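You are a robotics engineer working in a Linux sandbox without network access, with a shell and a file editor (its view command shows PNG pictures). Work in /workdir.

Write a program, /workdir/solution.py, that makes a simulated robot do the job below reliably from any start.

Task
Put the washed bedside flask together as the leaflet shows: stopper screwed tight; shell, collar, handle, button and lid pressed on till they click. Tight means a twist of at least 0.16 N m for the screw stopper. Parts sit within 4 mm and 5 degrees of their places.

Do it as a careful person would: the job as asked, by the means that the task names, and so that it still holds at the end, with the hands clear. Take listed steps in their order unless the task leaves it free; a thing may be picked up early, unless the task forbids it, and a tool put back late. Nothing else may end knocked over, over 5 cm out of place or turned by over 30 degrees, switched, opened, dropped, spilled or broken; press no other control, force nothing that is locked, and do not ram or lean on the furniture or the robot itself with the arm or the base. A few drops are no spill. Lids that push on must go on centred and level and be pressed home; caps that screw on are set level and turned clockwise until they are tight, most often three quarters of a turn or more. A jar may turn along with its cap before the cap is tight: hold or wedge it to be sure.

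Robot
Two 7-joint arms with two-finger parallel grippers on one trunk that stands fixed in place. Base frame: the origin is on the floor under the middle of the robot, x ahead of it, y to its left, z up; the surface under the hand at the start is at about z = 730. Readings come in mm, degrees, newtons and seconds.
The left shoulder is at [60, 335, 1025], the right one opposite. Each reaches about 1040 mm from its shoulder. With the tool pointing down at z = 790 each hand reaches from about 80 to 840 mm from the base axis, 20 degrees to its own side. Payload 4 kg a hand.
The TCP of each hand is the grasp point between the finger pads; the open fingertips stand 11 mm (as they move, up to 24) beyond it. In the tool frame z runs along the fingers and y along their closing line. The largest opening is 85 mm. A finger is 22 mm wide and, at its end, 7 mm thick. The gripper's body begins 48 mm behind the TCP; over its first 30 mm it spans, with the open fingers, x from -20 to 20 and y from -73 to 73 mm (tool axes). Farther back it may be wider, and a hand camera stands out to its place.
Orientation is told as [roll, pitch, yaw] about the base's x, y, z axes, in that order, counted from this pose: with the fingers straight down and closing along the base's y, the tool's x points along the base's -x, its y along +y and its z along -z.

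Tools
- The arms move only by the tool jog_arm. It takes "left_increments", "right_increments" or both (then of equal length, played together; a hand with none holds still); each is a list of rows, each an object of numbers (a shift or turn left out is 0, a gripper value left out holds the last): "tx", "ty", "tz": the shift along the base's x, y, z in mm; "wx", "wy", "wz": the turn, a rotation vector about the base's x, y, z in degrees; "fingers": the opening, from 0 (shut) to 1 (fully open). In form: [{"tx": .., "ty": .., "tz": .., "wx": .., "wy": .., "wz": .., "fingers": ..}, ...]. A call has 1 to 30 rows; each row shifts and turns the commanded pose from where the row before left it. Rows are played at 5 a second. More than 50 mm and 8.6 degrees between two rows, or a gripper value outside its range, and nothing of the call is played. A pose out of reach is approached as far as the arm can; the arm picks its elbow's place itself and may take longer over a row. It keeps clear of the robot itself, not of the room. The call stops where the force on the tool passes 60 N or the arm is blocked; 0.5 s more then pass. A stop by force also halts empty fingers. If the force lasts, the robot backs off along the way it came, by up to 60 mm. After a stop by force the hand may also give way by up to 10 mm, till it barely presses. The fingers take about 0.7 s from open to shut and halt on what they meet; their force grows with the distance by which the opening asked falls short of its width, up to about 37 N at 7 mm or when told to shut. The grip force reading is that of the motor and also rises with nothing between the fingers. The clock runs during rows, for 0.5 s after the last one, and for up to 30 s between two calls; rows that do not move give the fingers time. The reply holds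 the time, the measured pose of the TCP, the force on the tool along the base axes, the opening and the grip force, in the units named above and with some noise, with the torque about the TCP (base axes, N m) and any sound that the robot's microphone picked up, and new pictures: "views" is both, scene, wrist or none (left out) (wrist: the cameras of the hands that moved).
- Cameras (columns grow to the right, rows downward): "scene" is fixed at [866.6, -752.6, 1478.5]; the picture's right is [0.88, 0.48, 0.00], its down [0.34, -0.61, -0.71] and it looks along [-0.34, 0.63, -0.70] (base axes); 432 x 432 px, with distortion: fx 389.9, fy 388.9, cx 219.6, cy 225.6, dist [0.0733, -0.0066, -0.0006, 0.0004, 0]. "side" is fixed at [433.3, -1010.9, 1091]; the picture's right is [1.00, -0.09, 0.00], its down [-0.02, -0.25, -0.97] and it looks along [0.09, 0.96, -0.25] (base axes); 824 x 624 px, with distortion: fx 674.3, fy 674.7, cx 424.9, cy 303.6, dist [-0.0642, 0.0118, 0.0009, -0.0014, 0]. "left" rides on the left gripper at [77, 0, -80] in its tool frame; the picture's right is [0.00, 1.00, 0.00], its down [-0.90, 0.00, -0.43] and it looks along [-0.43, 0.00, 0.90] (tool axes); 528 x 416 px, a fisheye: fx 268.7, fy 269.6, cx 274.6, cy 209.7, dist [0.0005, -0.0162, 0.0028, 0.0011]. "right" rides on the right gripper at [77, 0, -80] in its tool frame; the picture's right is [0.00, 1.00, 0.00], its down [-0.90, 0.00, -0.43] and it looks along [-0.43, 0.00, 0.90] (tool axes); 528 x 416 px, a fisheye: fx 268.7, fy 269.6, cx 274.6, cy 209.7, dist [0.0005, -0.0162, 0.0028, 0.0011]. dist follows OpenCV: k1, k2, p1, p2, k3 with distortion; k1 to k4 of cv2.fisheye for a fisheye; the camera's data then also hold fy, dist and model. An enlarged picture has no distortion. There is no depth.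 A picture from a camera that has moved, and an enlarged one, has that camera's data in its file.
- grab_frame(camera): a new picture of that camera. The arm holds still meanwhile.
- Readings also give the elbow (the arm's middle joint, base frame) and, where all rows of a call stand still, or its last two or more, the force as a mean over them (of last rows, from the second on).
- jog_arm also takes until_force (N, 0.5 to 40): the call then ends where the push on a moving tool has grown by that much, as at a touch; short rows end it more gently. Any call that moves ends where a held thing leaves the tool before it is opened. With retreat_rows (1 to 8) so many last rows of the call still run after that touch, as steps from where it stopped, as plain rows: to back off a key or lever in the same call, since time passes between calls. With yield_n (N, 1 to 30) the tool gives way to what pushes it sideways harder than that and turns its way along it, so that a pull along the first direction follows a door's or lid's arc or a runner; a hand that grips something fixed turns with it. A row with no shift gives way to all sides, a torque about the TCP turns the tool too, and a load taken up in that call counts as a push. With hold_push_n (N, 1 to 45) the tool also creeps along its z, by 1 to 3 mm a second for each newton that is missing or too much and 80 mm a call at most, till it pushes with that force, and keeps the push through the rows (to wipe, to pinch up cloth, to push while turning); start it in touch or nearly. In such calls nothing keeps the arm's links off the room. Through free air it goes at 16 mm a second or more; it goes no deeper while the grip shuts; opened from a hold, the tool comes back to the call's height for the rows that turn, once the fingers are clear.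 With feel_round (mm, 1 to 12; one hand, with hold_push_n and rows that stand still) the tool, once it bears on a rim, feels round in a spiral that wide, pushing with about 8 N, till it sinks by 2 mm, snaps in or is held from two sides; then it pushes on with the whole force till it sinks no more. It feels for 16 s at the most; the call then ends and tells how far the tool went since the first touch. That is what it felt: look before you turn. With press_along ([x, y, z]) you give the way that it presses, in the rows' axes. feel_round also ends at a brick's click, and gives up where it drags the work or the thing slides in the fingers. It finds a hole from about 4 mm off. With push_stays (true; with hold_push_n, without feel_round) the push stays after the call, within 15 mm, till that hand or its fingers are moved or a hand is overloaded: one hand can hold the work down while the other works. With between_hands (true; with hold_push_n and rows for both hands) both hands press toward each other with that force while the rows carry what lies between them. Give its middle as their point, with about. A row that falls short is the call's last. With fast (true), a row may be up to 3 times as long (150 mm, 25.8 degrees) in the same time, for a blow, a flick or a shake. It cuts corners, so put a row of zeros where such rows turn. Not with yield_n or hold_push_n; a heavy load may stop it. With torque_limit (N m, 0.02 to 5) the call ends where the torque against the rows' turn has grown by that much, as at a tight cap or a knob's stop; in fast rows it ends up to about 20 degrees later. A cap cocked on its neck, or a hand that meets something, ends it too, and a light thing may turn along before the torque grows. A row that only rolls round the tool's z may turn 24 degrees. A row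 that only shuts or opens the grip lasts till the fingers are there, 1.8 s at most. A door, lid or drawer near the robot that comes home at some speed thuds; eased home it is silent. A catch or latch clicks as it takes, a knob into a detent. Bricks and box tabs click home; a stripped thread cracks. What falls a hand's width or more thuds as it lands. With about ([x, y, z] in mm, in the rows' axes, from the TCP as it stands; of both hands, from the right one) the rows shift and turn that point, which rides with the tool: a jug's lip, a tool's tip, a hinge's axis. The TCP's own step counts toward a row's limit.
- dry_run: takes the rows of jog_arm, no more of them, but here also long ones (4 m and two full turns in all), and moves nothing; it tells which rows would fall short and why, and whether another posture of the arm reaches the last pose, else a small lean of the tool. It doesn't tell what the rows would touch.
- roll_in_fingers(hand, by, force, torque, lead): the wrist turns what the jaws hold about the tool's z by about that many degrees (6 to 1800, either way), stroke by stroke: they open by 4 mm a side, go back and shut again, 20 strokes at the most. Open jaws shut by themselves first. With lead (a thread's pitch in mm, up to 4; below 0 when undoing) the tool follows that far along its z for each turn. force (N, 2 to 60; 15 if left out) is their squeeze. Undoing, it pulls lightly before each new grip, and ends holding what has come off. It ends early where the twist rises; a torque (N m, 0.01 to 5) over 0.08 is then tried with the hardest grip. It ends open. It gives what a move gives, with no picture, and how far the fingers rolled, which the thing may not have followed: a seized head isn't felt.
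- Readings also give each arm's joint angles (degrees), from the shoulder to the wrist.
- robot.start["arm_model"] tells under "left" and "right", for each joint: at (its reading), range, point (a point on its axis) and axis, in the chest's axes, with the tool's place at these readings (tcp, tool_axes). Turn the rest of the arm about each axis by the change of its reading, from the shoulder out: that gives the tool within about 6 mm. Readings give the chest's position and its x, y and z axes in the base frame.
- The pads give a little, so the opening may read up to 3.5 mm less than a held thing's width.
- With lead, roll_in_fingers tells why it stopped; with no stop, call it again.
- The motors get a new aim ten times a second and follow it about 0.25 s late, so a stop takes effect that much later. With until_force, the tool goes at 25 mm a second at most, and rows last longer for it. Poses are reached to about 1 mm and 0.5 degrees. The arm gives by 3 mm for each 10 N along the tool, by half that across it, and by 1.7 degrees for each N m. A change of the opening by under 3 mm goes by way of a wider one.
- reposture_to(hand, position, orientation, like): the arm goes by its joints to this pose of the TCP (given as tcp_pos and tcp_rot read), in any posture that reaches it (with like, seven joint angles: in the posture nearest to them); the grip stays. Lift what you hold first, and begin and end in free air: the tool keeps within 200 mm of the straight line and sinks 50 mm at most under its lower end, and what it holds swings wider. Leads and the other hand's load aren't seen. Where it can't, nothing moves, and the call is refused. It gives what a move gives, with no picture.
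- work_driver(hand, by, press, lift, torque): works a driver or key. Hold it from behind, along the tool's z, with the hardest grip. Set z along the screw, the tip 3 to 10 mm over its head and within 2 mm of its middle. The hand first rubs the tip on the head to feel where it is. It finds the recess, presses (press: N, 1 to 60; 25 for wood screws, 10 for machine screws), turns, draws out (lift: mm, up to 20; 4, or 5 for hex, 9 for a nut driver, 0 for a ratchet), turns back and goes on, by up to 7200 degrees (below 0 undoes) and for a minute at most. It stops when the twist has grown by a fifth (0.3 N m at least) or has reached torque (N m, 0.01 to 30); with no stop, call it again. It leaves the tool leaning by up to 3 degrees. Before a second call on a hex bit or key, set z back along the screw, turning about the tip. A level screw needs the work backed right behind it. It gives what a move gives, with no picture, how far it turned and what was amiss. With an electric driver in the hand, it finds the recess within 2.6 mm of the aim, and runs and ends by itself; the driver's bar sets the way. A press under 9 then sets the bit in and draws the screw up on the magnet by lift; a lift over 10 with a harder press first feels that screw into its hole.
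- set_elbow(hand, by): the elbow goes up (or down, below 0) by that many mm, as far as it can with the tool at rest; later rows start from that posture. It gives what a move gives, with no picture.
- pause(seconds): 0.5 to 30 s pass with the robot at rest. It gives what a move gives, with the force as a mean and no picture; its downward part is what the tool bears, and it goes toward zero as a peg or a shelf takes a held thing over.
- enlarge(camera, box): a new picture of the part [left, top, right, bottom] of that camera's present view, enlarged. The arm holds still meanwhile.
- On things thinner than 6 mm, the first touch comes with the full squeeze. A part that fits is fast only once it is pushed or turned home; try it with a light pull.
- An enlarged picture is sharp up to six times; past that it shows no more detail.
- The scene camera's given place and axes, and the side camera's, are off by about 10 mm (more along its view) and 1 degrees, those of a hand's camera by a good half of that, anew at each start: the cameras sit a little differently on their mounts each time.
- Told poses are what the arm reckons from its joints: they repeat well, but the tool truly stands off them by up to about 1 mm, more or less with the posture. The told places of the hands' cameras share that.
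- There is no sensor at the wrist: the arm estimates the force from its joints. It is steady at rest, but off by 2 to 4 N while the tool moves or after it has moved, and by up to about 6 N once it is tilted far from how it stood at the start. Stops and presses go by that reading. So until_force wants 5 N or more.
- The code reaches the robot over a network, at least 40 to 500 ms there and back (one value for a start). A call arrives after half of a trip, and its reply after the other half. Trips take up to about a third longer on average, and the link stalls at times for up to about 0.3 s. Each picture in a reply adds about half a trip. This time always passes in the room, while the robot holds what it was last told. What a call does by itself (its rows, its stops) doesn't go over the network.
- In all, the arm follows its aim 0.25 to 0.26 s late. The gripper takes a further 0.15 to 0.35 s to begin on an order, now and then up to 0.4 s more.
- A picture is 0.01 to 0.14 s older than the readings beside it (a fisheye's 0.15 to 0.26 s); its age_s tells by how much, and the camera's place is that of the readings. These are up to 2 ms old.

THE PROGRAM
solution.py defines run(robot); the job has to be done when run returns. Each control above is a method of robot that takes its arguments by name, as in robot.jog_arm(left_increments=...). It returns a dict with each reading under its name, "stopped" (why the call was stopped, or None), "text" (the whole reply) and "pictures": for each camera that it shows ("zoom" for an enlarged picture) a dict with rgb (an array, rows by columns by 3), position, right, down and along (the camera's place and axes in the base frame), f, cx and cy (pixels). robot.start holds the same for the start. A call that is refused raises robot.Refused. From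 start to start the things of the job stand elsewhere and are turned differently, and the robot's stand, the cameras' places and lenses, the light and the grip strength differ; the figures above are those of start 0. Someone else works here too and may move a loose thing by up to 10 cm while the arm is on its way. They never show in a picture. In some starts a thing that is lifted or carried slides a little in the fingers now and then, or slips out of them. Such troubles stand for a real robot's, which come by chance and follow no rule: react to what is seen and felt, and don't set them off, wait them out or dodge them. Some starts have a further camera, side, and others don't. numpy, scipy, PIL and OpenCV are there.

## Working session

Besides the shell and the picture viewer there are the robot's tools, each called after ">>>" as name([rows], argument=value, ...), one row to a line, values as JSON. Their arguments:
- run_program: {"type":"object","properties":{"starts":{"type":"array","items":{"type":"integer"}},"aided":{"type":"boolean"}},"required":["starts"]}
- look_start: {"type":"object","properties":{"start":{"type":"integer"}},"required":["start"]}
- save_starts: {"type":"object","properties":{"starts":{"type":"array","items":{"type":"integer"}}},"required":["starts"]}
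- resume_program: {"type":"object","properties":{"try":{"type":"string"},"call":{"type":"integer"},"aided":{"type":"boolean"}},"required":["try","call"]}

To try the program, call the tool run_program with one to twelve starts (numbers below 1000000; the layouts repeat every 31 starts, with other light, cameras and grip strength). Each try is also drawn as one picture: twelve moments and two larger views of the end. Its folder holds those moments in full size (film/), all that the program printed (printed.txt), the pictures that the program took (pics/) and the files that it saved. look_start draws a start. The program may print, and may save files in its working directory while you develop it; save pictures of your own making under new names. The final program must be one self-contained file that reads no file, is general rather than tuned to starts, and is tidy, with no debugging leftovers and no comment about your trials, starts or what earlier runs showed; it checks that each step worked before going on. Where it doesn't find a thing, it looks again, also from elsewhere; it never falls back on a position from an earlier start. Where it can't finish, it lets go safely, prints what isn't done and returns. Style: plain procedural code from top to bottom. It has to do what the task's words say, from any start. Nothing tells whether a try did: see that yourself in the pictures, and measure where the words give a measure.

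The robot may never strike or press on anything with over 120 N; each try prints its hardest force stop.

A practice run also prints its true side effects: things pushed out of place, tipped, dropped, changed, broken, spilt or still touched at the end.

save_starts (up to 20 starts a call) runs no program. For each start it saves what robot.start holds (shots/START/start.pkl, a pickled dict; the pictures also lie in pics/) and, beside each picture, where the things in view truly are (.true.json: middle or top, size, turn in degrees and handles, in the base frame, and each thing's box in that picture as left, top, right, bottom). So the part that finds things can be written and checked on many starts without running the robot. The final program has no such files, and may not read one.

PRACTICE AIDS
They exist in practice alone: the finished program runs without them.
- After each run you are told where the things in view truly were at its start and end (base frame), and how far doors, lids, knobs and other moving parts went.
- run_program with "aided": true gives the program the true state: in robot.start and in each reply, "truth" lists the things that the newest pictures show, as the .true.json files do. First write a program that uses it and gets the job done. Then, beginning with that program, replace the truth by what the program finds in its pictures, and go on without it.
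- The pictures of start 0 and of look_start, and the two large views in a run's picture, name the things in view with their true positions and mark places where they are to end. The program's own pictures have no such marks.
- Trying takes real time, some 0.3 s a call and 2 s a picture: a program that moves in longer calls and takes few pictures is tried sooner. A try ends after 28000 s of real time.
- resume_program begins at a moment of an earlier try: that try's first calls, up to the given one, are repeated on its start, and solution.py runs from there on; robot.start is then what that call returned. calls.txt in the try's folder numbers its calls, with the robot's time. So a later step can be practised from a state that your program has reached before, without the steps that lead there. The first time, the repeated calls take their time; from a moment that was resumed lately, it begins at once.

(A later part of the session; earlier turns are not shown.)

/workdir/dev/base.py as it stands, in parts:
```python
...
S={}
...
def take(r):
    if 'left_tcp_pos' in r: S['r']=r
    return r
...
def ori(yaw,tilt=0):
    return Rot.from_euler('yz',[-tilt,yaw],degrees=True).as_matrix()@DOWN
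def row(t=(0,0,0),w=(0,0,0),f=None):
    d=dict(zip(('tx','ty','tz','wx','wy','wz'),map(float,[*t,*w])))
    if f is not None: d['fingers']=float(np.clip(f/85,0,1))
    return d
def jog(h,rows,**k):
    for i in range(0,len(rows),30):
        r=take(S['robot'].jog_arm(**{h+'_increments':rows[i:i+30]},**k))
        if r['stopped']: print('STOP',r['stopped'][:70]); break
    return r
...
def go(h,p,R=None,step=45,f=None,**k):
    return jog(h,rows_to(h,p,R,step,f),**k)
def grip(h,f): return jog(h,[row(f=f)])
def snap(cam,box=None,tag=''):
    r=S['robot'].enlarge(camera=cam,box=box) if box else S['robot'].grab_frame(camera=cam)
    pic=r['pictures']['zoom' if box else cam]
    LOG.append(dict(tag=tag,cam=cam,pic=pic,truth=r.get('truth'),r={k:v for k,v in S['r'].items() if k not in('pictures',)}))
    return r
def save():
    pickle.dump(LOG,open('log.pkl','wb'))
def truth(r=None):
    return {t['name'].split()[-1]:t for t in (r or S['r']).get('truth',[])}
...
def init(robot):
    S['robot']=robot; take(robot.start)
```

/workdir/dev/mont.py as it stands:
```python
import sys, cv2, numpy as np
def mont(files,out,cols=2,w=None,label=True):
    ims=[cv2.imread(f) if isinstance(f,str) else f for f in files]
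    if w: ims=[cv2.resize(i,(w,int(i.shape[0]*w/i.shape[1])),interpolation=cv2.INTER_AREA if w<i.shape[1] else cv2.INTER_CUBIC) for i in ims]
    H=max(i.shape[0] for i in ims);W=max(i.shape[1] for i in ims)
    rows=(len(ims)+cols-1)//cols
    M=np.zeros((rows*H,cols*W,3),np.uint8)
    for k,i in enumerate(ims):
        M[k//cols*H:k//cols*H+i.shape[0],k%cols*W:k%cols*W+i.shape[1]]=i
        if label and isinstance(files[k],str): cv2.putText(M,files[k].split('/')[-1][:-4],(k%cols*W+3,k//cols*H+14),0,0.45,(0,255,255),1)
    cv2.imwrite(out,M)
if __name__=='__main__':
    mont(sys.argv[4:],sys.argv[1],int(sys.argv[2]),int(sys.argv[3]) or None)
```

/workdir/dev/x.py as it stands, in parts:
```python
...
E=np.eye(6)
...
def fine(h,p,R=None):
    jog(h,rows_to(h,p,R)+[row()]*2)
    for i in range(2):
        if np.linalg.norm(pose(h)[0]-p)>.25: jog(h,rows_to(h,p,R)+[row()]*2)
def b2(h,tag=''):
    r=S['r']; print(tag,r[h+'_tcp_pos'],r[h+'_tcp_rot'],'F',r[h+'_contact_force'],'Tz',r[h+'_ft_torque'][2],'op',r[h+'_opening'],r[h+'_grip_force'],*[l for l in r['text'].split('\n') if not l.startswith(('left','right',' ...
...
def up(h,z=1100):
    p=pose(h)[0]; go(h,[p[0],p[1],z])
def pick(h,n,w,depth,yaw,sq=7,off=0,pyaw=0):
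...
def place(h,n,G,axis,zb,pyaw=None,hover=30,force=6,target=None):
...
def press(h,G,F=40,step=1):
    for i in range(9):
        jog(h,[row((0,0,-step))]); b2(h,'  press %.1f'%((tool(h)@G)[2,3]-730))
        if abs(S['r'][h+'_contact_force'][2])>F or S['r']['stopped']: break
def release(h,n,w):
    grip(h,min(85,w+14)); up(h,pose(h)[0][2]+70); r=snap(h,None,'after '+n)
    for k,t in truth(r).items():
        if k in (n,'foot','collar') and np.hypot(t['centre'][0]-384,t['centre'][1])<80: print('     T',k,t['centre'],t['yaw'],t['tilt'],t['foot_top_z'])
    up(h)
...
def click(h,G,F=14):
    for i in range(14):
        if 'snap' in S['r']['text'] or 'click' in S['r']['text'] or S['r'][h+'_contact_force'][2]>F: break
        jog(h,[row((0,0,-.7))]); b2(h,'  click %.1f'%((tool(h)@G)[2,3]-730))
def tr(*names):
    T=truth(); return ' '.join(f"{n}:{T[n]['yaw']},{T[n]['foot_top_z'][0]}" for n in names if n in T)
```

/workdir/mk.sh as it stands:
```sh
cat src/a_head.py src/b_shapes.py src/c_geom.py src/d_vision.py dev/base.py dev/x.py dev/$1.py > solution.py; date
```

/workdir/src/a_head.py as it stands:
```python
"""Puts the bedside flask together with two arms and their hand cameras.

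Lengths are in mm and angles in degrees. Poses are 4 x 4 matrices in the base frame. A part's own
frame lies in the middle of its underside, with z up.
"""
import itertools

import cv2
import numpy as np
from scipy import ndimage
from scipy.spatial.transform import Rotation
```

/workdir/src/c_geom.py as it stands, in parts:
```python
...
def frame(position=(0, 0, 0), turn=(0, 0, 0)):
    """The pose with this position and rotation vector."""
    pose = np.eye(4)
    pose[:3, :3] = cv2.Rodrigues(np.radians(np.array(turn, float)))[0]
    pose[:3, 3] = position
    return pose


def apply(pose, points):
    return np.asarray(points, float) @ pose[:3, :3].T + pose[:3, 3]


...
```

View /workdir/start0/pics/000_scene.png

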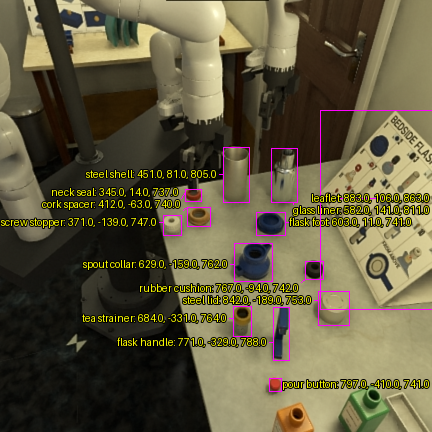

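```bash
cd /workdir && cat > dev/e8.py <<'EOF'
def run(robot):
    init(robot)
    h='right'; l='left'; ax=np.array([384.7,3])
    try:
        jog(h,[row((0,0,4))]); grip(h,58); jog(h,[row(w=(0,0,20))]*14); fine(h,[384.7,3,980.5]); grip(h,0)
        C=frame([384.8,3,882],[0,0,87]); y=87
        R=ori(y,-70); p=apply(C,[84,0,36])
        go(l,p-R[:,2]*130+[150,0,0],ori(y+40,-20),f=30); go(l,p-R[:,2]*90,R); go(l,p,R)
        r=jog(h,[row((0,0,-4/18),(0,0,-20))]*8); b2(h,tr('stopper','collar','foot'))
        F0=np.array(take(robot.pause(seconds=1))['left_contact_force'])
        for i in range(30):
            r=jog(h,[row(w=(0,0,-4))]); r=take(robot.pause(seconds=.6)); F=(np.array(r['left_contact_force'])-F0)@C[:3,:3]
            print(r['right_tcp_rot'][2],F,r['right_ft_torque'][2])
            if abs(F[1])>3: break
        jog(h,[row(w=(0,0,3))]*2); grip(h,58); up(h)
        go(l,p-R[:,2]*90,R); go(l,[450,350,1100],ori(180)); S['cyaw']=80
        T=truth(snap('scene')); print(T['stopper'],T['foot']); ax=np.array(T['stopper']['centre'][:2])
        h='right'; G=pick(h,'button',21.6,9,180,sq=40); ax=place(h,'button',G,ax,961,hover=20,target=('stopper',938.5),force=5); click(h,G); press(h,G,7); release(h,'button',22)
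        h='right'; G=pick(h,'lid',58,25,180,sq=60); ax=place(h,'lid',G,ax,945,hover=45,target=('stopper',938.5),force=5); click(h,G); click(h,G); press(h,G,7); release(h,'lid',58)
        snap('side',[250,150,650,500])
    finally: save()
EOF
sh mk.sh e8
```

```text
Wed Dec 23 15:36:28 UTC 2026
```

>>> resume_program(try="runs/008_start29", call=360, aided=true)

```text
start 29: the program ran to its end; ended at 677 s after 119 calls; force stops 0; side effects: none; picture: runs/013_start29/film.png
truly, at the start (base frame, mm): flask foot middle [384.0, 3.0, 741.0], turned -153.0 degrees; rubber cushion middle [427.0, 254.0, 742.0], turned 176.0 degrees; glass liner middle [387.0, -184.0, 811.0], turned -94.0 degrees; cork spacer middle [457.0, 170.0, 740.0], turned 158.0 degrees; neck seal middle [547.0, 198.0, 737.0], turned 103.0 degrees; tea strainer middle [352.0, -90.0, 764.0], turned 87.0 degrees; steel shell middle [557.0, 107.0, 805.0], turned -81.0 degrees; spout collar middle [571.0, -255.0, 762.0], turned 96.0 degrees; flask handle middle [503.0, -68.0, 788.0], turned -90.0 degrees; screw stopper middle [626.0, -154.0, 747.0], turned -100.0 degrees; pour button middle [376.0, 196.0, 741.0], turned 91.0 degrees; steel lid middle [327.0, -335.0, 753.0], turned 50.0 degrees; shampoo bottle middle [490.0, -455.0, 794.0], turned -85.0 degrees; leaflet middle [786.0, -46.0, 863.0], turned -92.0 degrees; shower gel bottle middle [360.0, -450.0, 794.0], turned -87.0 degrees; drip dish middle [585.0, -515.0, 739.0], turned -88.0 degrees
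truly, at the end (base frame, mm): flask foot middle [369.0, 5.0, 741.0], turned -167.0 degrees; steel shell middle [369.0, 5.0, 817.0], turned -95.0 degrees; spout collar middle [370.0, 8.0, 914.0], turned 74.0 degrees; flask handle middle [387.0, 65.0, 865.0], turned 73.0 degrees; screw stopper middle [369.0, 5.0, 955.0], turned 65.0 degrees; pour button middle [369.0, 5.0, 973.0], turned 90.0 degrees; steel lid middle [369.0, 5.0, 970.0], turned 50.0 degrees
per [368.71   4.69 937.83] [ 0.  0. 80.] 0.85
hover [368.1, 4.5, 1018.5] [0.2, 0.1, 179.6] F [0.7, 0.0, 2.6] Tz -0.05 op 22.1 24.7
STOP stopped in row 29 (right hand): the force on the tool changed by as mu
touch 232.6 [368.4, 5.3, 999.9] [-0.2, 0.3, 179.6] F [1.2, -0.5, 2.2] Tz -0.07 op 22.1 24.7 heard: snap
  press 232.6 [368.0, 4.8, 999.9] [-0.3, 0.4, 179.6] F [0.9, 0.6, 4.3] Tz -0.07 op 22.1 25.0
  press 232.5 [368.3, 5.0, 999.8] [-0.2, 0.3, 179.6] F [0.6, 0.1, 6.7] Tz -0.08 op 22.1 25.2
  press 232.5 [368.2, 4.9, 999.8] [-0.3, 0.4, 179.6] F [0.2, 0.1, 8.3] Tz -0.07 op 22.1 24.9
     T foot [369.0, 5.0, 741.0] -167.0 0 [730.0, 753.0]
     T collar [370.0, 8.0, 914.0] 74.0 0 [882.0, 946.0]
     T button [369.0, 5.0, 973.0] 90.0 0 [962.0, 984.0]
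gripped [326.9, -334.9, 771.8] [0.3, -0.4, -179.9] F [-0.4, -0.6, 1.8] Tz -0.04 op 57.6 24.7
   grip lid [ 327.52 -334.79  730.  ] [0. 0. 0.] 0.84
   in hand [ 0.91 -0.33 41.79]
   held expected [ 337.93    4.11 1015.5 ] [-0.   0.4 -0.1]
   held lid [ 337.91    4.24 1015.36] [ 0.08  0.47 -0.1 ] 0.83
   target stopper [368.45   5.19 937.82] [ 0.  0. 80.] 0.74
hover [367.9, 4.9, 1031.2] [0.0, -0.4, 180.0] F [1.1, -0.1, 2.5] Tz 0.03 op 57.6 25.0
STOP stopped in row 29 (right hand): the force on the tool changed by as mu
touch 217.5 [368.3, 5.0, 989.3] [0.1, -0.4, 180.0] F [-0.2, -1.1, 3.1] Tz -0.09 op 57.6 25.0
  click 217.5 [368.4, 5.0, 989.3] [0.1, -0.4, 180.0] F [-0.2, -1.0, 4.3] Tz -0.09 op 57.6 24.2
  click 217.5 [368.4, 5.0, 989.3] [0.1, -0.4, 180.0] F [0.0, -0.4, 5.0] Tz -0.08 op 57.6 24.4
  click 217.4 [368.5, 5.0, 989.2] [0.1, -0.4, 180.0] F [-0.2, -0.7, 6.5] Tz -0.13 op 57.6 24.1
  click 217.3 [368.2, 4.8, 989.1] [0.0, -0.3, 180.0] F [1.5, -0.6, 8.2] Tz -0.05 op 57.6 24.6
  click 217.3 [368.1, 4.8, 989.1] [0.0, -0.3, 180.0] F [1.4, -0.7, 8.4] Tz -0.04 op 57.6 24.8
  click 217.3 [368.5, 5.0, 989.1] [0.0, -0.3, 180.0] F [0.3, -1.1, 10.6] Tz -0.08 op 57.6 24.7
  click 217.3 [368.5, 5.0, 989.1] [0.0, -0.3, 180.0] F [0.3, -0.9, 10.7] Tz -0.07 op 57.6 25.3
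  click 217.2 [368.3, 4.9, 989.0] [-0.1, -0.2, 180.0] F [0.5, -0.7, 12.0] Tz -0.07 op 57.6 24.6
  click 216.2 [368.5, 5.0, 988.0] [0.1, -0.3, 180.0] F [-1.0, -2.2, 12.6] Tz -0.02 op 57.6 25.2 heard: snap
  press 216.2 [368.3, 4.7, 988.0] [0.0, -0.3, 180.0] F [0.5, -1.3, 14.3] Tz -0.06 op 57.6 24.7
     T foot [369.0, 5.0, 741.0] -167.0 0 [730.0, 753.0]
     T collar [370.0, 8.0, 914.0] 74.0 0 [882.0, 946.0]
     T lid [369.0, 5.0, 970.0] 50.0 0 [946.0, 993.0]
```

```bash
cd /workdir
head -c 2500 runs/013_start29/printed.txt; ls runs/013_start29 runs/013_start29/pics
```

```text
stopper:130.0,939.0 collar:84.0,882.0 foot:-157.0,730.0 [385.0, 2.2, 978.5] [-0.1, 0.4, 130.2] F [-2.0, -0.1, 2.6] Tz 0.09 op 45.4 24.2
126.2 [ 0.37  0.52 -0.6 ] -0.01
122.2 [ 0.24  1.21 -0.7 ] -0.08
118.1 [-0.23  0.49 -0.5 ] 0.01
114.3 [-0.34  0.78  0.1 ] 0.0
110.3 [-0.25  0.99 -0.6 ] -0.05
106.2 [-0.23  0.49 -0.7 ] -0.07
102.2 [-0.22  0.39 -0.9 ] -0.06
98.2 [ 0.46  0.83 -1.  ] 0.08
94.4 [ 0.22 -0.39 -0.7 ] 0.1
90.4 [ 1.    0.05 -0.6 ] 0.03
86.2 [ 0.95 -0.85 -1.4 ] 0.22
82.4 [ 0.31 -2.09 -0.6 ] 0.23
78.6 [-0.7  -1.94 -1.2 ] 0.28
74.6 [ 0.  -2.  -1.8] 0.24
70.5 [ 0.24 -2.59 -1.2 ] 0.3
66.8 [-1.4  -3.88 -0.8 ] 0.33
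{'name': 'screw stopper', 'centre': [369.0, 5.0, 955.0], 'size': [46.0, 46.0, 34.0], 'yaw': 65.0, 'tilt': 0, 'foot_top_z': [938.0, 972.0]} {'name': 'flask foot', 'centre': [369.0, 5.0, 741.0], 'size': [78.0, 78.0, 23.0], 'yaw': -167.0, 'tilt': 0, 'foot_top_z': [730.0, 753.0]}
gripped [375.5, 196.9, 767.3] [-0.1, 0.2, -179.9] F [0.9, -2.0, 1.5] Tz -0.02 op 22.1 24.9
   grip button [376.22 197.2  730.  ] [0. 0. 0.] 0.8
   in hand [ 0.59 -0.23 37.3 ]
   held expected [ 339.21    5.1  1005.8 ] [ 0.  -0.3  0. ]
   held button [ 338.9     4.69 1005.61] [-0.48 -0.27  0.  ] 0.77
   target stopper [368.71   4.69 937.83] [ 0.  0. 80.] 0.85
hover [368.1, 4.5, 1018.5] [0.2, 0.1, 179.6] F [0.7, 0.0, 2.6] Tz -0.05 op 22.1 24.7
STOP stopped in row 29 (right hand): the force on the tool changed by as mu
touch 232.6 [368.4, 5.3, 999.9] [-0.2, 0.3, 179.6] F [1.2, -0.5, 2.2] Tz -0.07 op 22.1 24.7 heard: snap
  press 232.6 [368.0, 4.8, 999.9] [-0.3, 0.4, 179.6] F [0.9, 0.6, 4.3] Tz -0.07 op 22.1 25.0
  press 232.5 [368.3, 5.0, 999.8] [-0.2, 0.3, 179.6] F [0.6, 0.1, 6.7] Tz -0.08 op 22.1 25.2
  press 232.5 [368.2, 4.9, 999.8] [-0.3, 0.4, 179.6] F [0.2, 0.1, 8.3] Tz -0.07 op 22.1 24.9
     T foot [369.0, 5.0, 741.0] -167.0 0 [730.0, 753.0]
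     T collar [370.0, 8.0, 914.0] 74.0 0 [882.0, 946.0]
     T button [369.0, 5.0, 973.0] 90.0 0 [962.0, 984.0]
gripped [326.9, -334.9, 771.8] [0.3, -0.4, -179.9] F [-0.4, -0.6, 1.8] Tz -0.04 op 57.6 24.7
   grip lid [ 327.52 -334.79  730.  ] [0. 0. 0.] 0.84
   in hand [ 0.91 -0.33 41.79]
   held expected [ 337.93    4.11 1015.5 ] [-0.   0.4 -0.1]
   held lid [ 337.91    4.24 1015.36] [ 0.08  0.47 -0.1 ] 0.83
   target stopper [368.45   5.19 937.82] [ 0.  0. 80.] 0.74
hover [367.9, 4.9, 1031.2] [0.0, -0.4, 180.0] F [1.1, -0.1, 2.5] Tz 0.03 op 57.6 25.0
STOP stopped in row 29 (right hand): the force on the tool changed by as mu
touchruns/013_start29:
calls.txt
film
film.png
log.pkl
pics
printed.txt
solution.py

runs/013_start29/pics:
461_scene.json
461_scene.png
474_zoom.json
474_zoom.png
481_zoom.json
481_zoom.png
482_zoom.json
482_zoom.png
491_right.json
491_right.png
504_zoom.json
504_zoom.png
512_zoom.json
512_zoom.png
513_zoom.json
513_zoom.png
530_right.json
530_right.png
532_zoom.json
532_zoom.png
```

View /workdir/runs/013_start29/film.png

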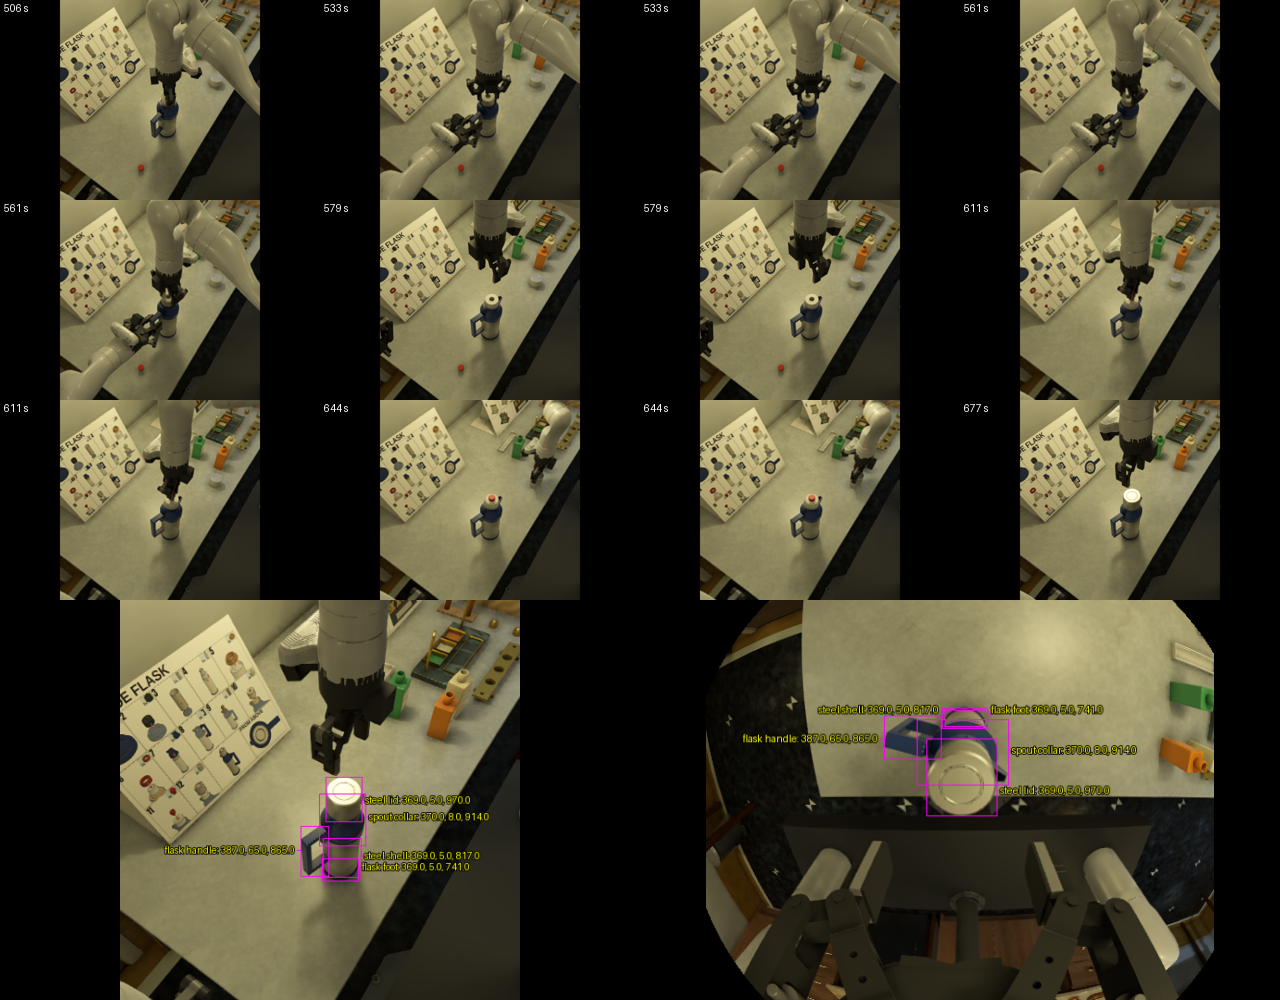

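```bash
cd /workdir && cat > dev/q1.py <<'EOF'
import pickle,numpy as np,json,glob
from scipy.spatial.transform import Rotation as Rot
np.set_printoptions(precision=1,suppress=True,linewidth=170)
s=pickle.load(open('shots/0/start.pkl','rb'))
print(s.keys()); print(json.dumps(s['arm_model']['right'],default=str)[:1500])
for run in ('004_start0','005_start29','006_start29','013_start29'):
    L=pickle.load(open(f'runs/{run}/log.pkl','rb')); last=None
    for e in L:
        h=e['cam']
        if h not in('left','right'): continue
        r=e['r']; p=np.array(r[h+'_tcp_pos'])
        if last is not None and np.linalg.norm(p-last)<120: continue
        last=p
        R=Rot.from_euler('xyz',r[h+'_tcp_rot'],degrees=True).as_matrix()@np.diag([-1.,1,-1])
        S=np.array([60,335 if h=='left' else -335,1025]); W=p-310*R[:,2]; a=(W-S)/np.linalg.norm(W-S)
        up=np.array([0,0,1])-a*a[2]; up/=np.linalg.norm(up); E=np.array(r[h+'_elbow'])-S
        print(run[:3],h[0],p.round(),np.round(r[h+'_tcp_rot']),'sw',round(np.degrees(np.arctan2(E@np.cross(up,a),E@up))),np.round(r[h+'_joint angles']))
EOF
python dev/q1.py | cut -c1-1600 | head -70; python - <<'EOF'
import json
print(json.load(open('/workdir/shots/0/pics/000_scene.true.json'))[:2] if 1 else '')
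EOF
```

```text
dict_keys(['stopped', 'text', 't', 'left_tcp_pos', 'left_tcp_rot', 'left_contact_force', 'left_ft_torque', 'left_opening', 'left_grip_force', 'left_joint angles', 'left_elbow', 'right_tcp_pos', 'right_tcp_rot', 'right_contact_force', 'right_ft_torque', 'right_opening', 'right_grip_force', 'right_joint angles', 'right_elbow', 'chest position', 'chest axes', 'pictures', 'arm_model'])
{"at": [-10.48, 31.74, -46.51, 82.56, 23.24, 75.51, 142.47], "range": [[-175.0, 175.0], [-126.0, 126.0], [-175.0, 175.0], [2.0, 145.0], [-175.0, 175.0], [-117.0, 117.0], [-175.0, 175.0]], "point": [[60.0, -330.0, -128.4], [59.0, -335.3, 0.0], [166.7, -361.7, 178.9], [272.4, -376.8, 360.3], [429.6, -248.9, 310.8], [510.9, -186.3, 284.5], [511.0, -186.1, 117.0]], "axis": [[0.0, 0.0, 1.0], [0.1819, 0.9833, 0.0], [-0.5173, 0.0957, -0.8505], [-0.4815, 0.789, 0.3816], [-0.7686, -0.5894, 0.2488], [-0.6086, 0.7934, -0.0006], [-0.0015, -0.0004, 1.0]], "slides": [false, false, false, false, false, false, false], "tcp": [511.2, -186.1, -25.0], "tool_axes": [[-1.0, 0.0006, -0.0015], [0.0006, 1.0, 0.0004], [0.0015, 0.0004, -1.0]]}
004 r [ 480. -480.  981.] [  0.   0. -90.] sw -21 [-47.  27. -40.  90.  18.  69.  93.]
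004 r [ 420. -100.  960.] [0. 0. 0.] sw -36 [ -7.  35. -63.  96.  32.  70. 117.]
004 r [ 560. -100.  960.] [ 0. -0.  0.] sw -42 [ -1.  48. -56.  70.  38.  81. 129.]
004 r [ 700. -120.  960.] [0. 0. 0.] sw -49 [ 10.  64. -50.  25.  44.  99. 151.]
004 r [ 740. -330.  960.] [ 0. -0.  0.] sw -50 [ -7.  65. -50.  21.  45. 101. 171.]
004 r [ 600. -150.  960.] [ -0.   0. -90.] sw -34 [ -2.  46. -45.  64.  31.  80.  52.]
004 r [ 700. -299.  961.] [   0.    0. -180.] sw -19 [ -4.  52. -21.  42.  17.  87. -10.]
004 r [520.  49. 959.] [ -0.  -0. 180.] sw -19 [ 29.  46. -24.  58.  17.  80. -49.]
004 r [330. -29. 960.] [   0.   -0. -180.] sw -12 [ 28.  21. -27. 101.  10.  61. -58.]
005 r [236.   4. 951.] [ 0.  0. -0.] sw -22 [ 24.  24. -52. 106.  21.  60.  96.]
005 r [ 293. -184.  951.] [ 0. -0.  0.] sw -7 [-20.   7. -56. 122.   7.  54. 140.]
005 r [ 438. -256.  950.] [ 0. -0.  0.] sw -21 [-25.  24. -50. 105.  21.  61. 148.]
005 r [392. -68. 950.] [ 0. -0.  0.] sw -25 [  6.  29. -48.  98.  24.  64. 119.]
005 r [ 482. -154.  950.] [ 0. -0.  0.] sw -27 [ -7.  33. -47.  92.  26.  67. 135.]
005 r [ 204. -324.  950.] [-0.  0. -0.] sw -1 [  8. -17.   4. 139.   2.  58. 175.]
005 r [384. 152. 950.] [  0.   0. -90.] sw -9 [ 51.  42. -11.  64.   8.  75.  29.]
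005 r [387. -90. 950.] [  0.   0. -90.] sw -5 [ 28.  20. -10. 102.   4.  59.  50.]
005 r [352.  40. 950.] [ -0.   0. -90.] sw -7 [ 43.  28. -12.  89.   6.  64.  33.]
005 r [ 571. -123.  950.] [  0.  -0. -90.] sw -6 [18. 38. -8. 71.  5. 72. 64.]
005 r [504.  44. 950.] [ -0.  -0. -90.] sw -8 [36. 42. -9. 64.  6. 75. 46.]
005 r [626. -10. 950.] [ -0.  -0. -90.] sw -9 [27. 54. -8. 40.  7. 87. 58.]
005 r [ 327. -196.  950.] [  0.   0. -90.] sw -2 [ 15.   6. -13. 120.   2.  54.  61.]
005 r [332.   3. 951.] [   0.    0. -180.] sw -2 [ 49.  22.  -2.  98.   1.  60. -52.]
005 r [ 329. -184.  950.] [   0.    0. -180.] sw 0 [ 31.   7.   3. 119.  -0.  54. -28.]
005 r [ 517. -254.  950.] [   0.   -0. -180.] sw 3 [14. 26.  7. 91. -4. 63. -6.]
005 r [447. -68. 950.] [  0.   0. 180.] sw 1 [ 36.  26.   4.  91.  -2.  63. -32.]
005 r [ 574. -154.  950.] [  0.  -0. 180.] sw 2 [ 22.  36.   5.  74.  -3.  71. -17.]
005 r [ 274. -335.  950.] [  0.  -0. 180.] sw -1 [  9.  -6.  10. 132.   1.  54.  -0.]
005 r [384. -87. 951.] [-0. -0. 90.] sw 0 [  38.   19.    2.  102.   -1.   59. -126.]
005 r [ 387. -233.  950.] [ 0.  0. 90.] sw 1 [  23.   11.    7.  113.   -1.   56. -105.]
005 r [ 571. -333.  950.] [ 0. -0. 90.] sw 5 [  6.  32.  10.  82.  -6.  67. -84.]
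005 r [ 503. -130.  951.] [-0. -0. 90.] sw 4 [  30.   28.    9.   87.   -4.   65. -110.]
005 r [ 626. -240.  950.] [ 0.  0. 90.] sw 6 [ 14.  40.  10.  66.  -6.  74. -95.]
005 r [ 328. -417.  950.] [ 0. -0. 90.] sw 1 [ -2.   4.  17. 123.  -1.  54. -70.]
005 l [236.   2. 950.] [0. 0. 0.] sw 31 [ 16.  29. -66. 107.  30.  64.  87.]
005 l [278. 254. 950.] [0. 0. 0.] sw 41 [ -58.   31. -105.  128.   33.   65.  115.]
005 l [396. 198. 951.] [0. 0. 0.] sw 41 [-30.  35. -78. 108.  37.  68. 119.]
005 l [221. -90. 950.] [0. 0. 0.] sw 39 [ 32.  38. -62.  93.  36.  71.  79.]
005 l [458. 107. 950.] [0. 0. 0.] sw 43 [ -9.  42. -67.  91.  39.  74. 116.]
005 l [228. 196. 950.] [-0. -0.  0.] sw 28 [ -51.   22. -108.  130.   24.   59.  109.]
005 l [ 383. -145.  950.] [ 0.  0. 90.] sw 32 [ 37.  46. -41.  65.  29.  78.  16.]
005 l [428. 105. 950.] [ 0.  0. 90.] sw 25 [ -0.  30. -47.  96.  24.  64.  37.]
005 l [547.  46. 950.] [ 0.  0. 90.] sw 31 [ 11.  45. -41.  67.  28.  77.  41.]
005 l [ 351. -220.  950.] [ 0. -0. 90.] sw 33 [ 49.  52. -37.  50.  29.  85.  14.]
005 l [558.   8. 950.] [ 0.  0. 90.] sw 33 [ 16.  49. -41.  59.  30.  81.  40.]
005 l [376.  48. 950.] [ 0.  0. 90.] sw 24 [ 10.  28. -46.  98.  23.  64.  27.]
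005 l [376. 254. 950.] [  -0.    0. -180.] sw 5 [ -4.  10. -20. 115.   4.  55. -19.]
005 l [496. 198. 950.] [   0.    0. -180.] sw 11 [  2.  27. -21.  92.  10.  63. -26.]
005 l [298. -90. 950.] [  0.   0. 180.] sw 15 [ 44.  31. -25.  87.  14.  66. -72.]
005 l [499. 107. 950.] [  0.   0. 180.] sw 13 [ 14.  31. -21.  85.  12.  66. -37.]
005 l [325. 195. 949.] [ -0.  -0. 180.] sw 4 [  6.   7. -24. 119.   4.  54. -31.]
005 l [427. 344. 950.] [  0.   0. -90.] sw 1 [ -3.  14.  -1. 109.   0.  57. -88.]
005 l [547. 290. 950.] [ -0.  -0. -90.] sw 2 [  2.  29.  -3.  86.   2.  65. -96.]
005 l [352. -14. 950.] [  0.   0. -90.] sw 5 [  43.   25.   -9.   93.    4.   62. -144.]
005 l [557. 160. 950.] [ -0.   0. -90.] sw 4 [  16.   34.   -5.   78.    3.   69. -111.]
005 l [376. 285. 950.] [  0.   0. -90.] sw 1 [  5.   9.  -4. 116.   1.  55. -99.]
006 l [426. 254. 767.] [  -0.    0. -180.] sw -20 [ 35.  40.  33. 121. -42.  31.  29.]
006 l [354.   3. 824.] [  -0.    0. -180.] sw -22 [ 73.  38.  36. 106. -30.  46. -21.]
006 l [556. 108. 866.] [  0.   0. 180.] sw -28 [ 46.  45.  40.  82. -31.  63.  -0.]
006 l [337.   3. 932.] [  0.   1. 180.] sw -19 [ 80.  26.  42. 102. -20.  59. -30.]
006 r [ 386. -184.  887.] [  -0.    0. -180.] sw 15 [-134.  -22. -147.  116.  -16.   46.   -3.]
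006 r [ 338.    3. 1082.] [   0.   -0. -180.] sw 17 [-110.  -20. -146.   79.  -11.   85.  -36.]
006 l [457. 170. 760.] [   0.   -0. -180.] sw -31 [ 51.  48.  44. 111. -50.  43.  23.]
006 l [354.   3. 991.] [  0.   0. 180.] sw -32 [ 89.  30.  64.  93. -28.  74. -20.]
006 l [546. 198. 754.] [ -0.   0. 180.] sw -35 [ 42.  54.  45.  96. -48.  51.  24.]
006 l [353.   1. 984.] [  -0.    0. -180.] sw -31 [ 88.  30.  62.  93. -27.  73. -22.]
006 r [ 571. -258.  796.] [-0. -0. 96.] sw 28 [-154.  -49. -144.   90.  -34.   53.  -62.]
006 r [ 383.   45. 1031.] [-0. -0. 90.] sw 27 [-109.  -31. -137.   74.  -21.   82. -119.]Traceback (most recent call last):
  File "<stdin>", line 2, in <module>
KeyError: slice(None, 2, None)
```

```bash
cd /workdir && python - <<'EOF'
import json,glob,pickle,numpy as np
d=json.load(open('shots/0/pics/000_scene.true.json')); print(str(d)[:500])
ALL={}
for s in range(31):
    T={}
    for f in glob.glob(f'shots/{s}/pics/*.true.json'):
        d=json.load(open(f))
        for t in d['things'] if 'things' in d else d.values():
            T[t['name']]=t
    ALL[s]=T
pickle.dump(ALL,open('dev/truth.pkl','wb'))
P='foot cushion shell liner spacer seal collar handle strainer stopper button lid'.split()
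from collections import Counter
print(Counter(n for T in ALL.values() for n in T))
for s,T in ALL.items():
    K={n.split()[-1]:t for n,t in T.items()}
    L=K.get('leaflet')
    print(s,' '.join(f"{n[:3]}{K[n]['centre'][0]:.0f},{K[n]['centre'][1]:.0f}" if n in K else n[:3]+'??' for n in P),'L',L['centre'][:2],L['yaw'])
EOF
```

```text
{'time_s': 0.0, 'things': [{'name': 'flask foot', 'centre': [603.0, 11.0, 741.0], 'size': [78.0, 78.0, 23.0], 'yaw': -55.0, 'tilt': 0, 'foot_top_z': [730.0, 753.0], 'box': [256, 212, 285, 235]}, {'name': 'rubber cushion', 'centre': [767.0, -94.0, 742.0], 'size': [42.0, 42.0, 24.0], 'yaw': -24.0, 'tilt': 0, 'foot_top_z': [730.0, 754.0], 'box': [305, 261, 323, 279]}, {'name': 'glass liner', 'centre': [582.0, 141.0, 811.0], 'size': [64.0, 64.0, 163.0], 'yaw': -177.0, 'tilt': 0, 'foot_top_z': [730.0
Counter({'flask foot': 31, 'rubber cushion': 31, 'glass liner': 31, 'cork spacer': 31, 'neck seal': 31, 'tea strainer': 31, 'steel shell': 31, 'spout collar': 31, 'flask handle': 31, 'screw stopper': 31, 'pour button': 31, 'steel lid': 31, 'leaflet': 25, 'shower gel bottle': 13, 'shampoo bottle': 10, 'room light switch rocker': 4, 'conditioner bottle': 3, 'drip dish': 3, 'door lever': 1})
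0 foo603,11 cus767,-94 she451,81 lin582,141 spa412,-63 sea345,14 col629,-159 han771,-329 str684,-331 sto371,-139 but797,-410 lid842,-189 L [883.0, 106.0] -53.0Traceback (most recent call last):
  File "<stdin>", line 18, in <module>
TypeError: 'NoneType' object is not subscriptable
```

```bash
cd /workdir && cat > dev/q2.py <<'EOF'
import pickle,numpy as np,cv2,sys
sys.path.insert(0,'dev')
from mont import mont
ALL=pickle.load(open('dev/truth.pkl','rb'))
ims=[]
for s,T in ALL.items():
    im=np.full((330,390,3),255,'u1'); px=lambda p:(int(190-p[1]*.3),int(325-p[0]*.3))
    for y in(335,-335): cv2.circle(im,px((60,y)),int(715*.3),(200,200,200),1); cv2.circle(im,px((60,y)),4,0,-1)
    for n,t in T.items():
        c=t['centre']; k=n.split()[-1]
        if k in('leaflet','handle','bottle','dish','lever','rocker'):
            b=cv2.boxPoints((tuple(c[:2]),tuple(t['size'][:2]),t['yaw'])); cv2.polylines(im,[np.array([px(p) for p in b])],1,(0,0,255) if k=='handle' else (0,140,0),1)
        else: cv2.circle(im,px(c),int(t['size'][1]*.15),(255,0,0) if k=='foot' else (0,0,0),-1 if k=='foot' else 1); cv2.putText(im,k[:3],(px(c)[0]-9,px(c)[1]+3),0,.35,(0,80,200),1,cv2.LINE_AA)
    cv2.putText(im,str(s),(3,20),0,.7,0,2); cv2.rectangle(im,(0,0),(389,329),0); ims.append(im)
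mont(ims[:16],'v/a.png',4,390); mont(ims[16:],'v/b.png',4,390)
for s,T in ALL.items():
    for n,t in T.items():
        if n.split()[-1] in('lever','rocker'): print(s,n,t['centre'],T.get('leaflet',{}).get('centre'),T.get('leaflet',{}).get('yaw'))
EOF
python dev/q2.py
```

```text
Traceback (most recent call last):
  File "/workdir/dev/q2.py", line 12, in <module>
    b=cv2.boxPoints((tuple(c[:2]),tuple(t['size'][:2]),t['yaw'])); cv2.polylines(im,[np.array([px(p) for p in b])],1,(0,0,255) if k=='handle' else (0,140,0),1)
                                        ~^^^^^^^^
KeyError: 'size'
```

View /workdir/v/a.png

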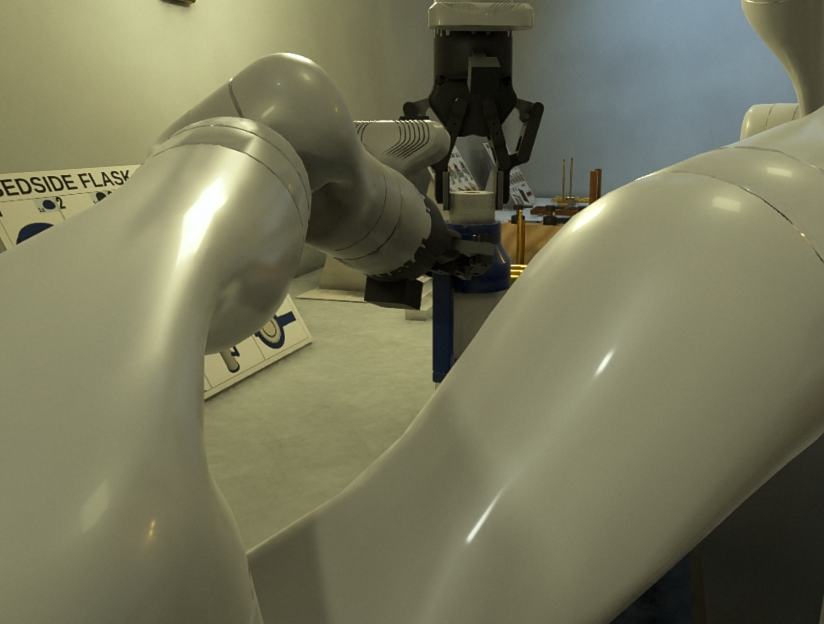

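View /workdir/v/b.png

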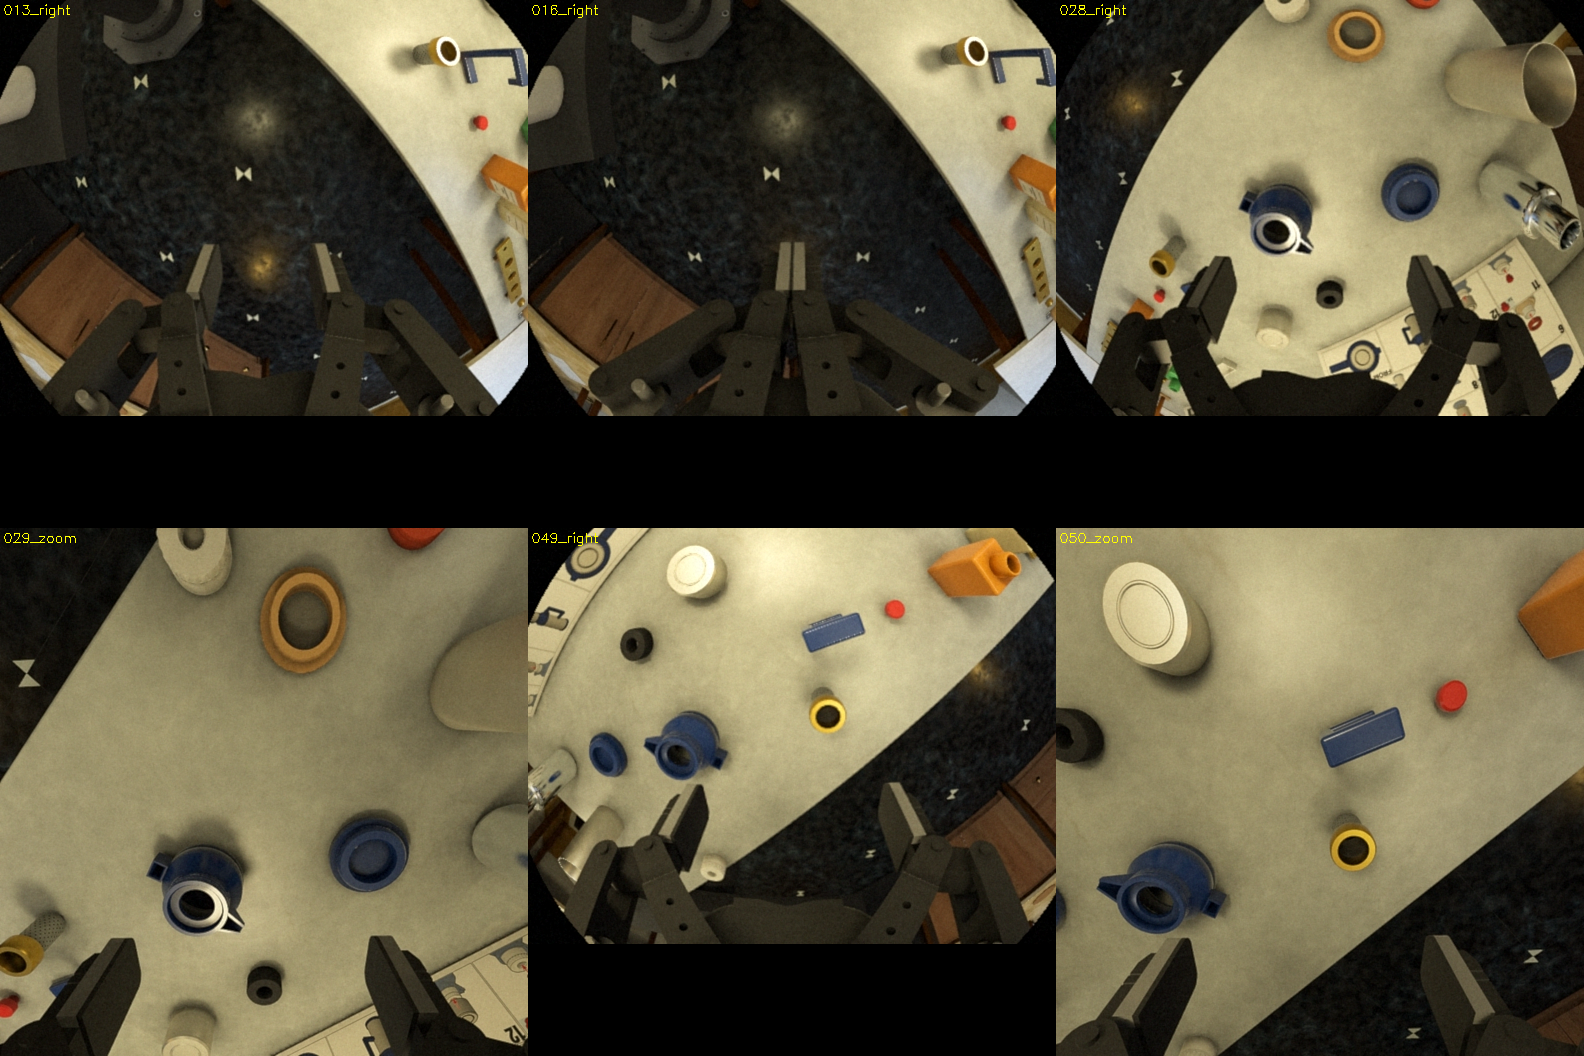

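```bash
cd /workdir && sed -i "s/        c=t\['centre'\]; k=n.split()\[-1\]/        c=t['centre']; k=n.split()[-1]\n        if 'size' not in t: continue/" dev/q2.py && python dev/q2.py
```

```text
2 room light switch rocker [838.0, 485.0, 1243.0] [807.0, 282.0, 863.0] -41.0
8 room light switch rocker [838.0, 343.0, 1243.0] [822.0, 167.0, 863.0] -41.0
13 room light switch rocker [838.0, 485.0, 1243.0] [819.0, 308.0, 863.0] -52.0
20 door lever [644.0, 801.0, 1021.0] None None
28 room light switch rocker [838.0, 343.0, 1243.0] None None
```

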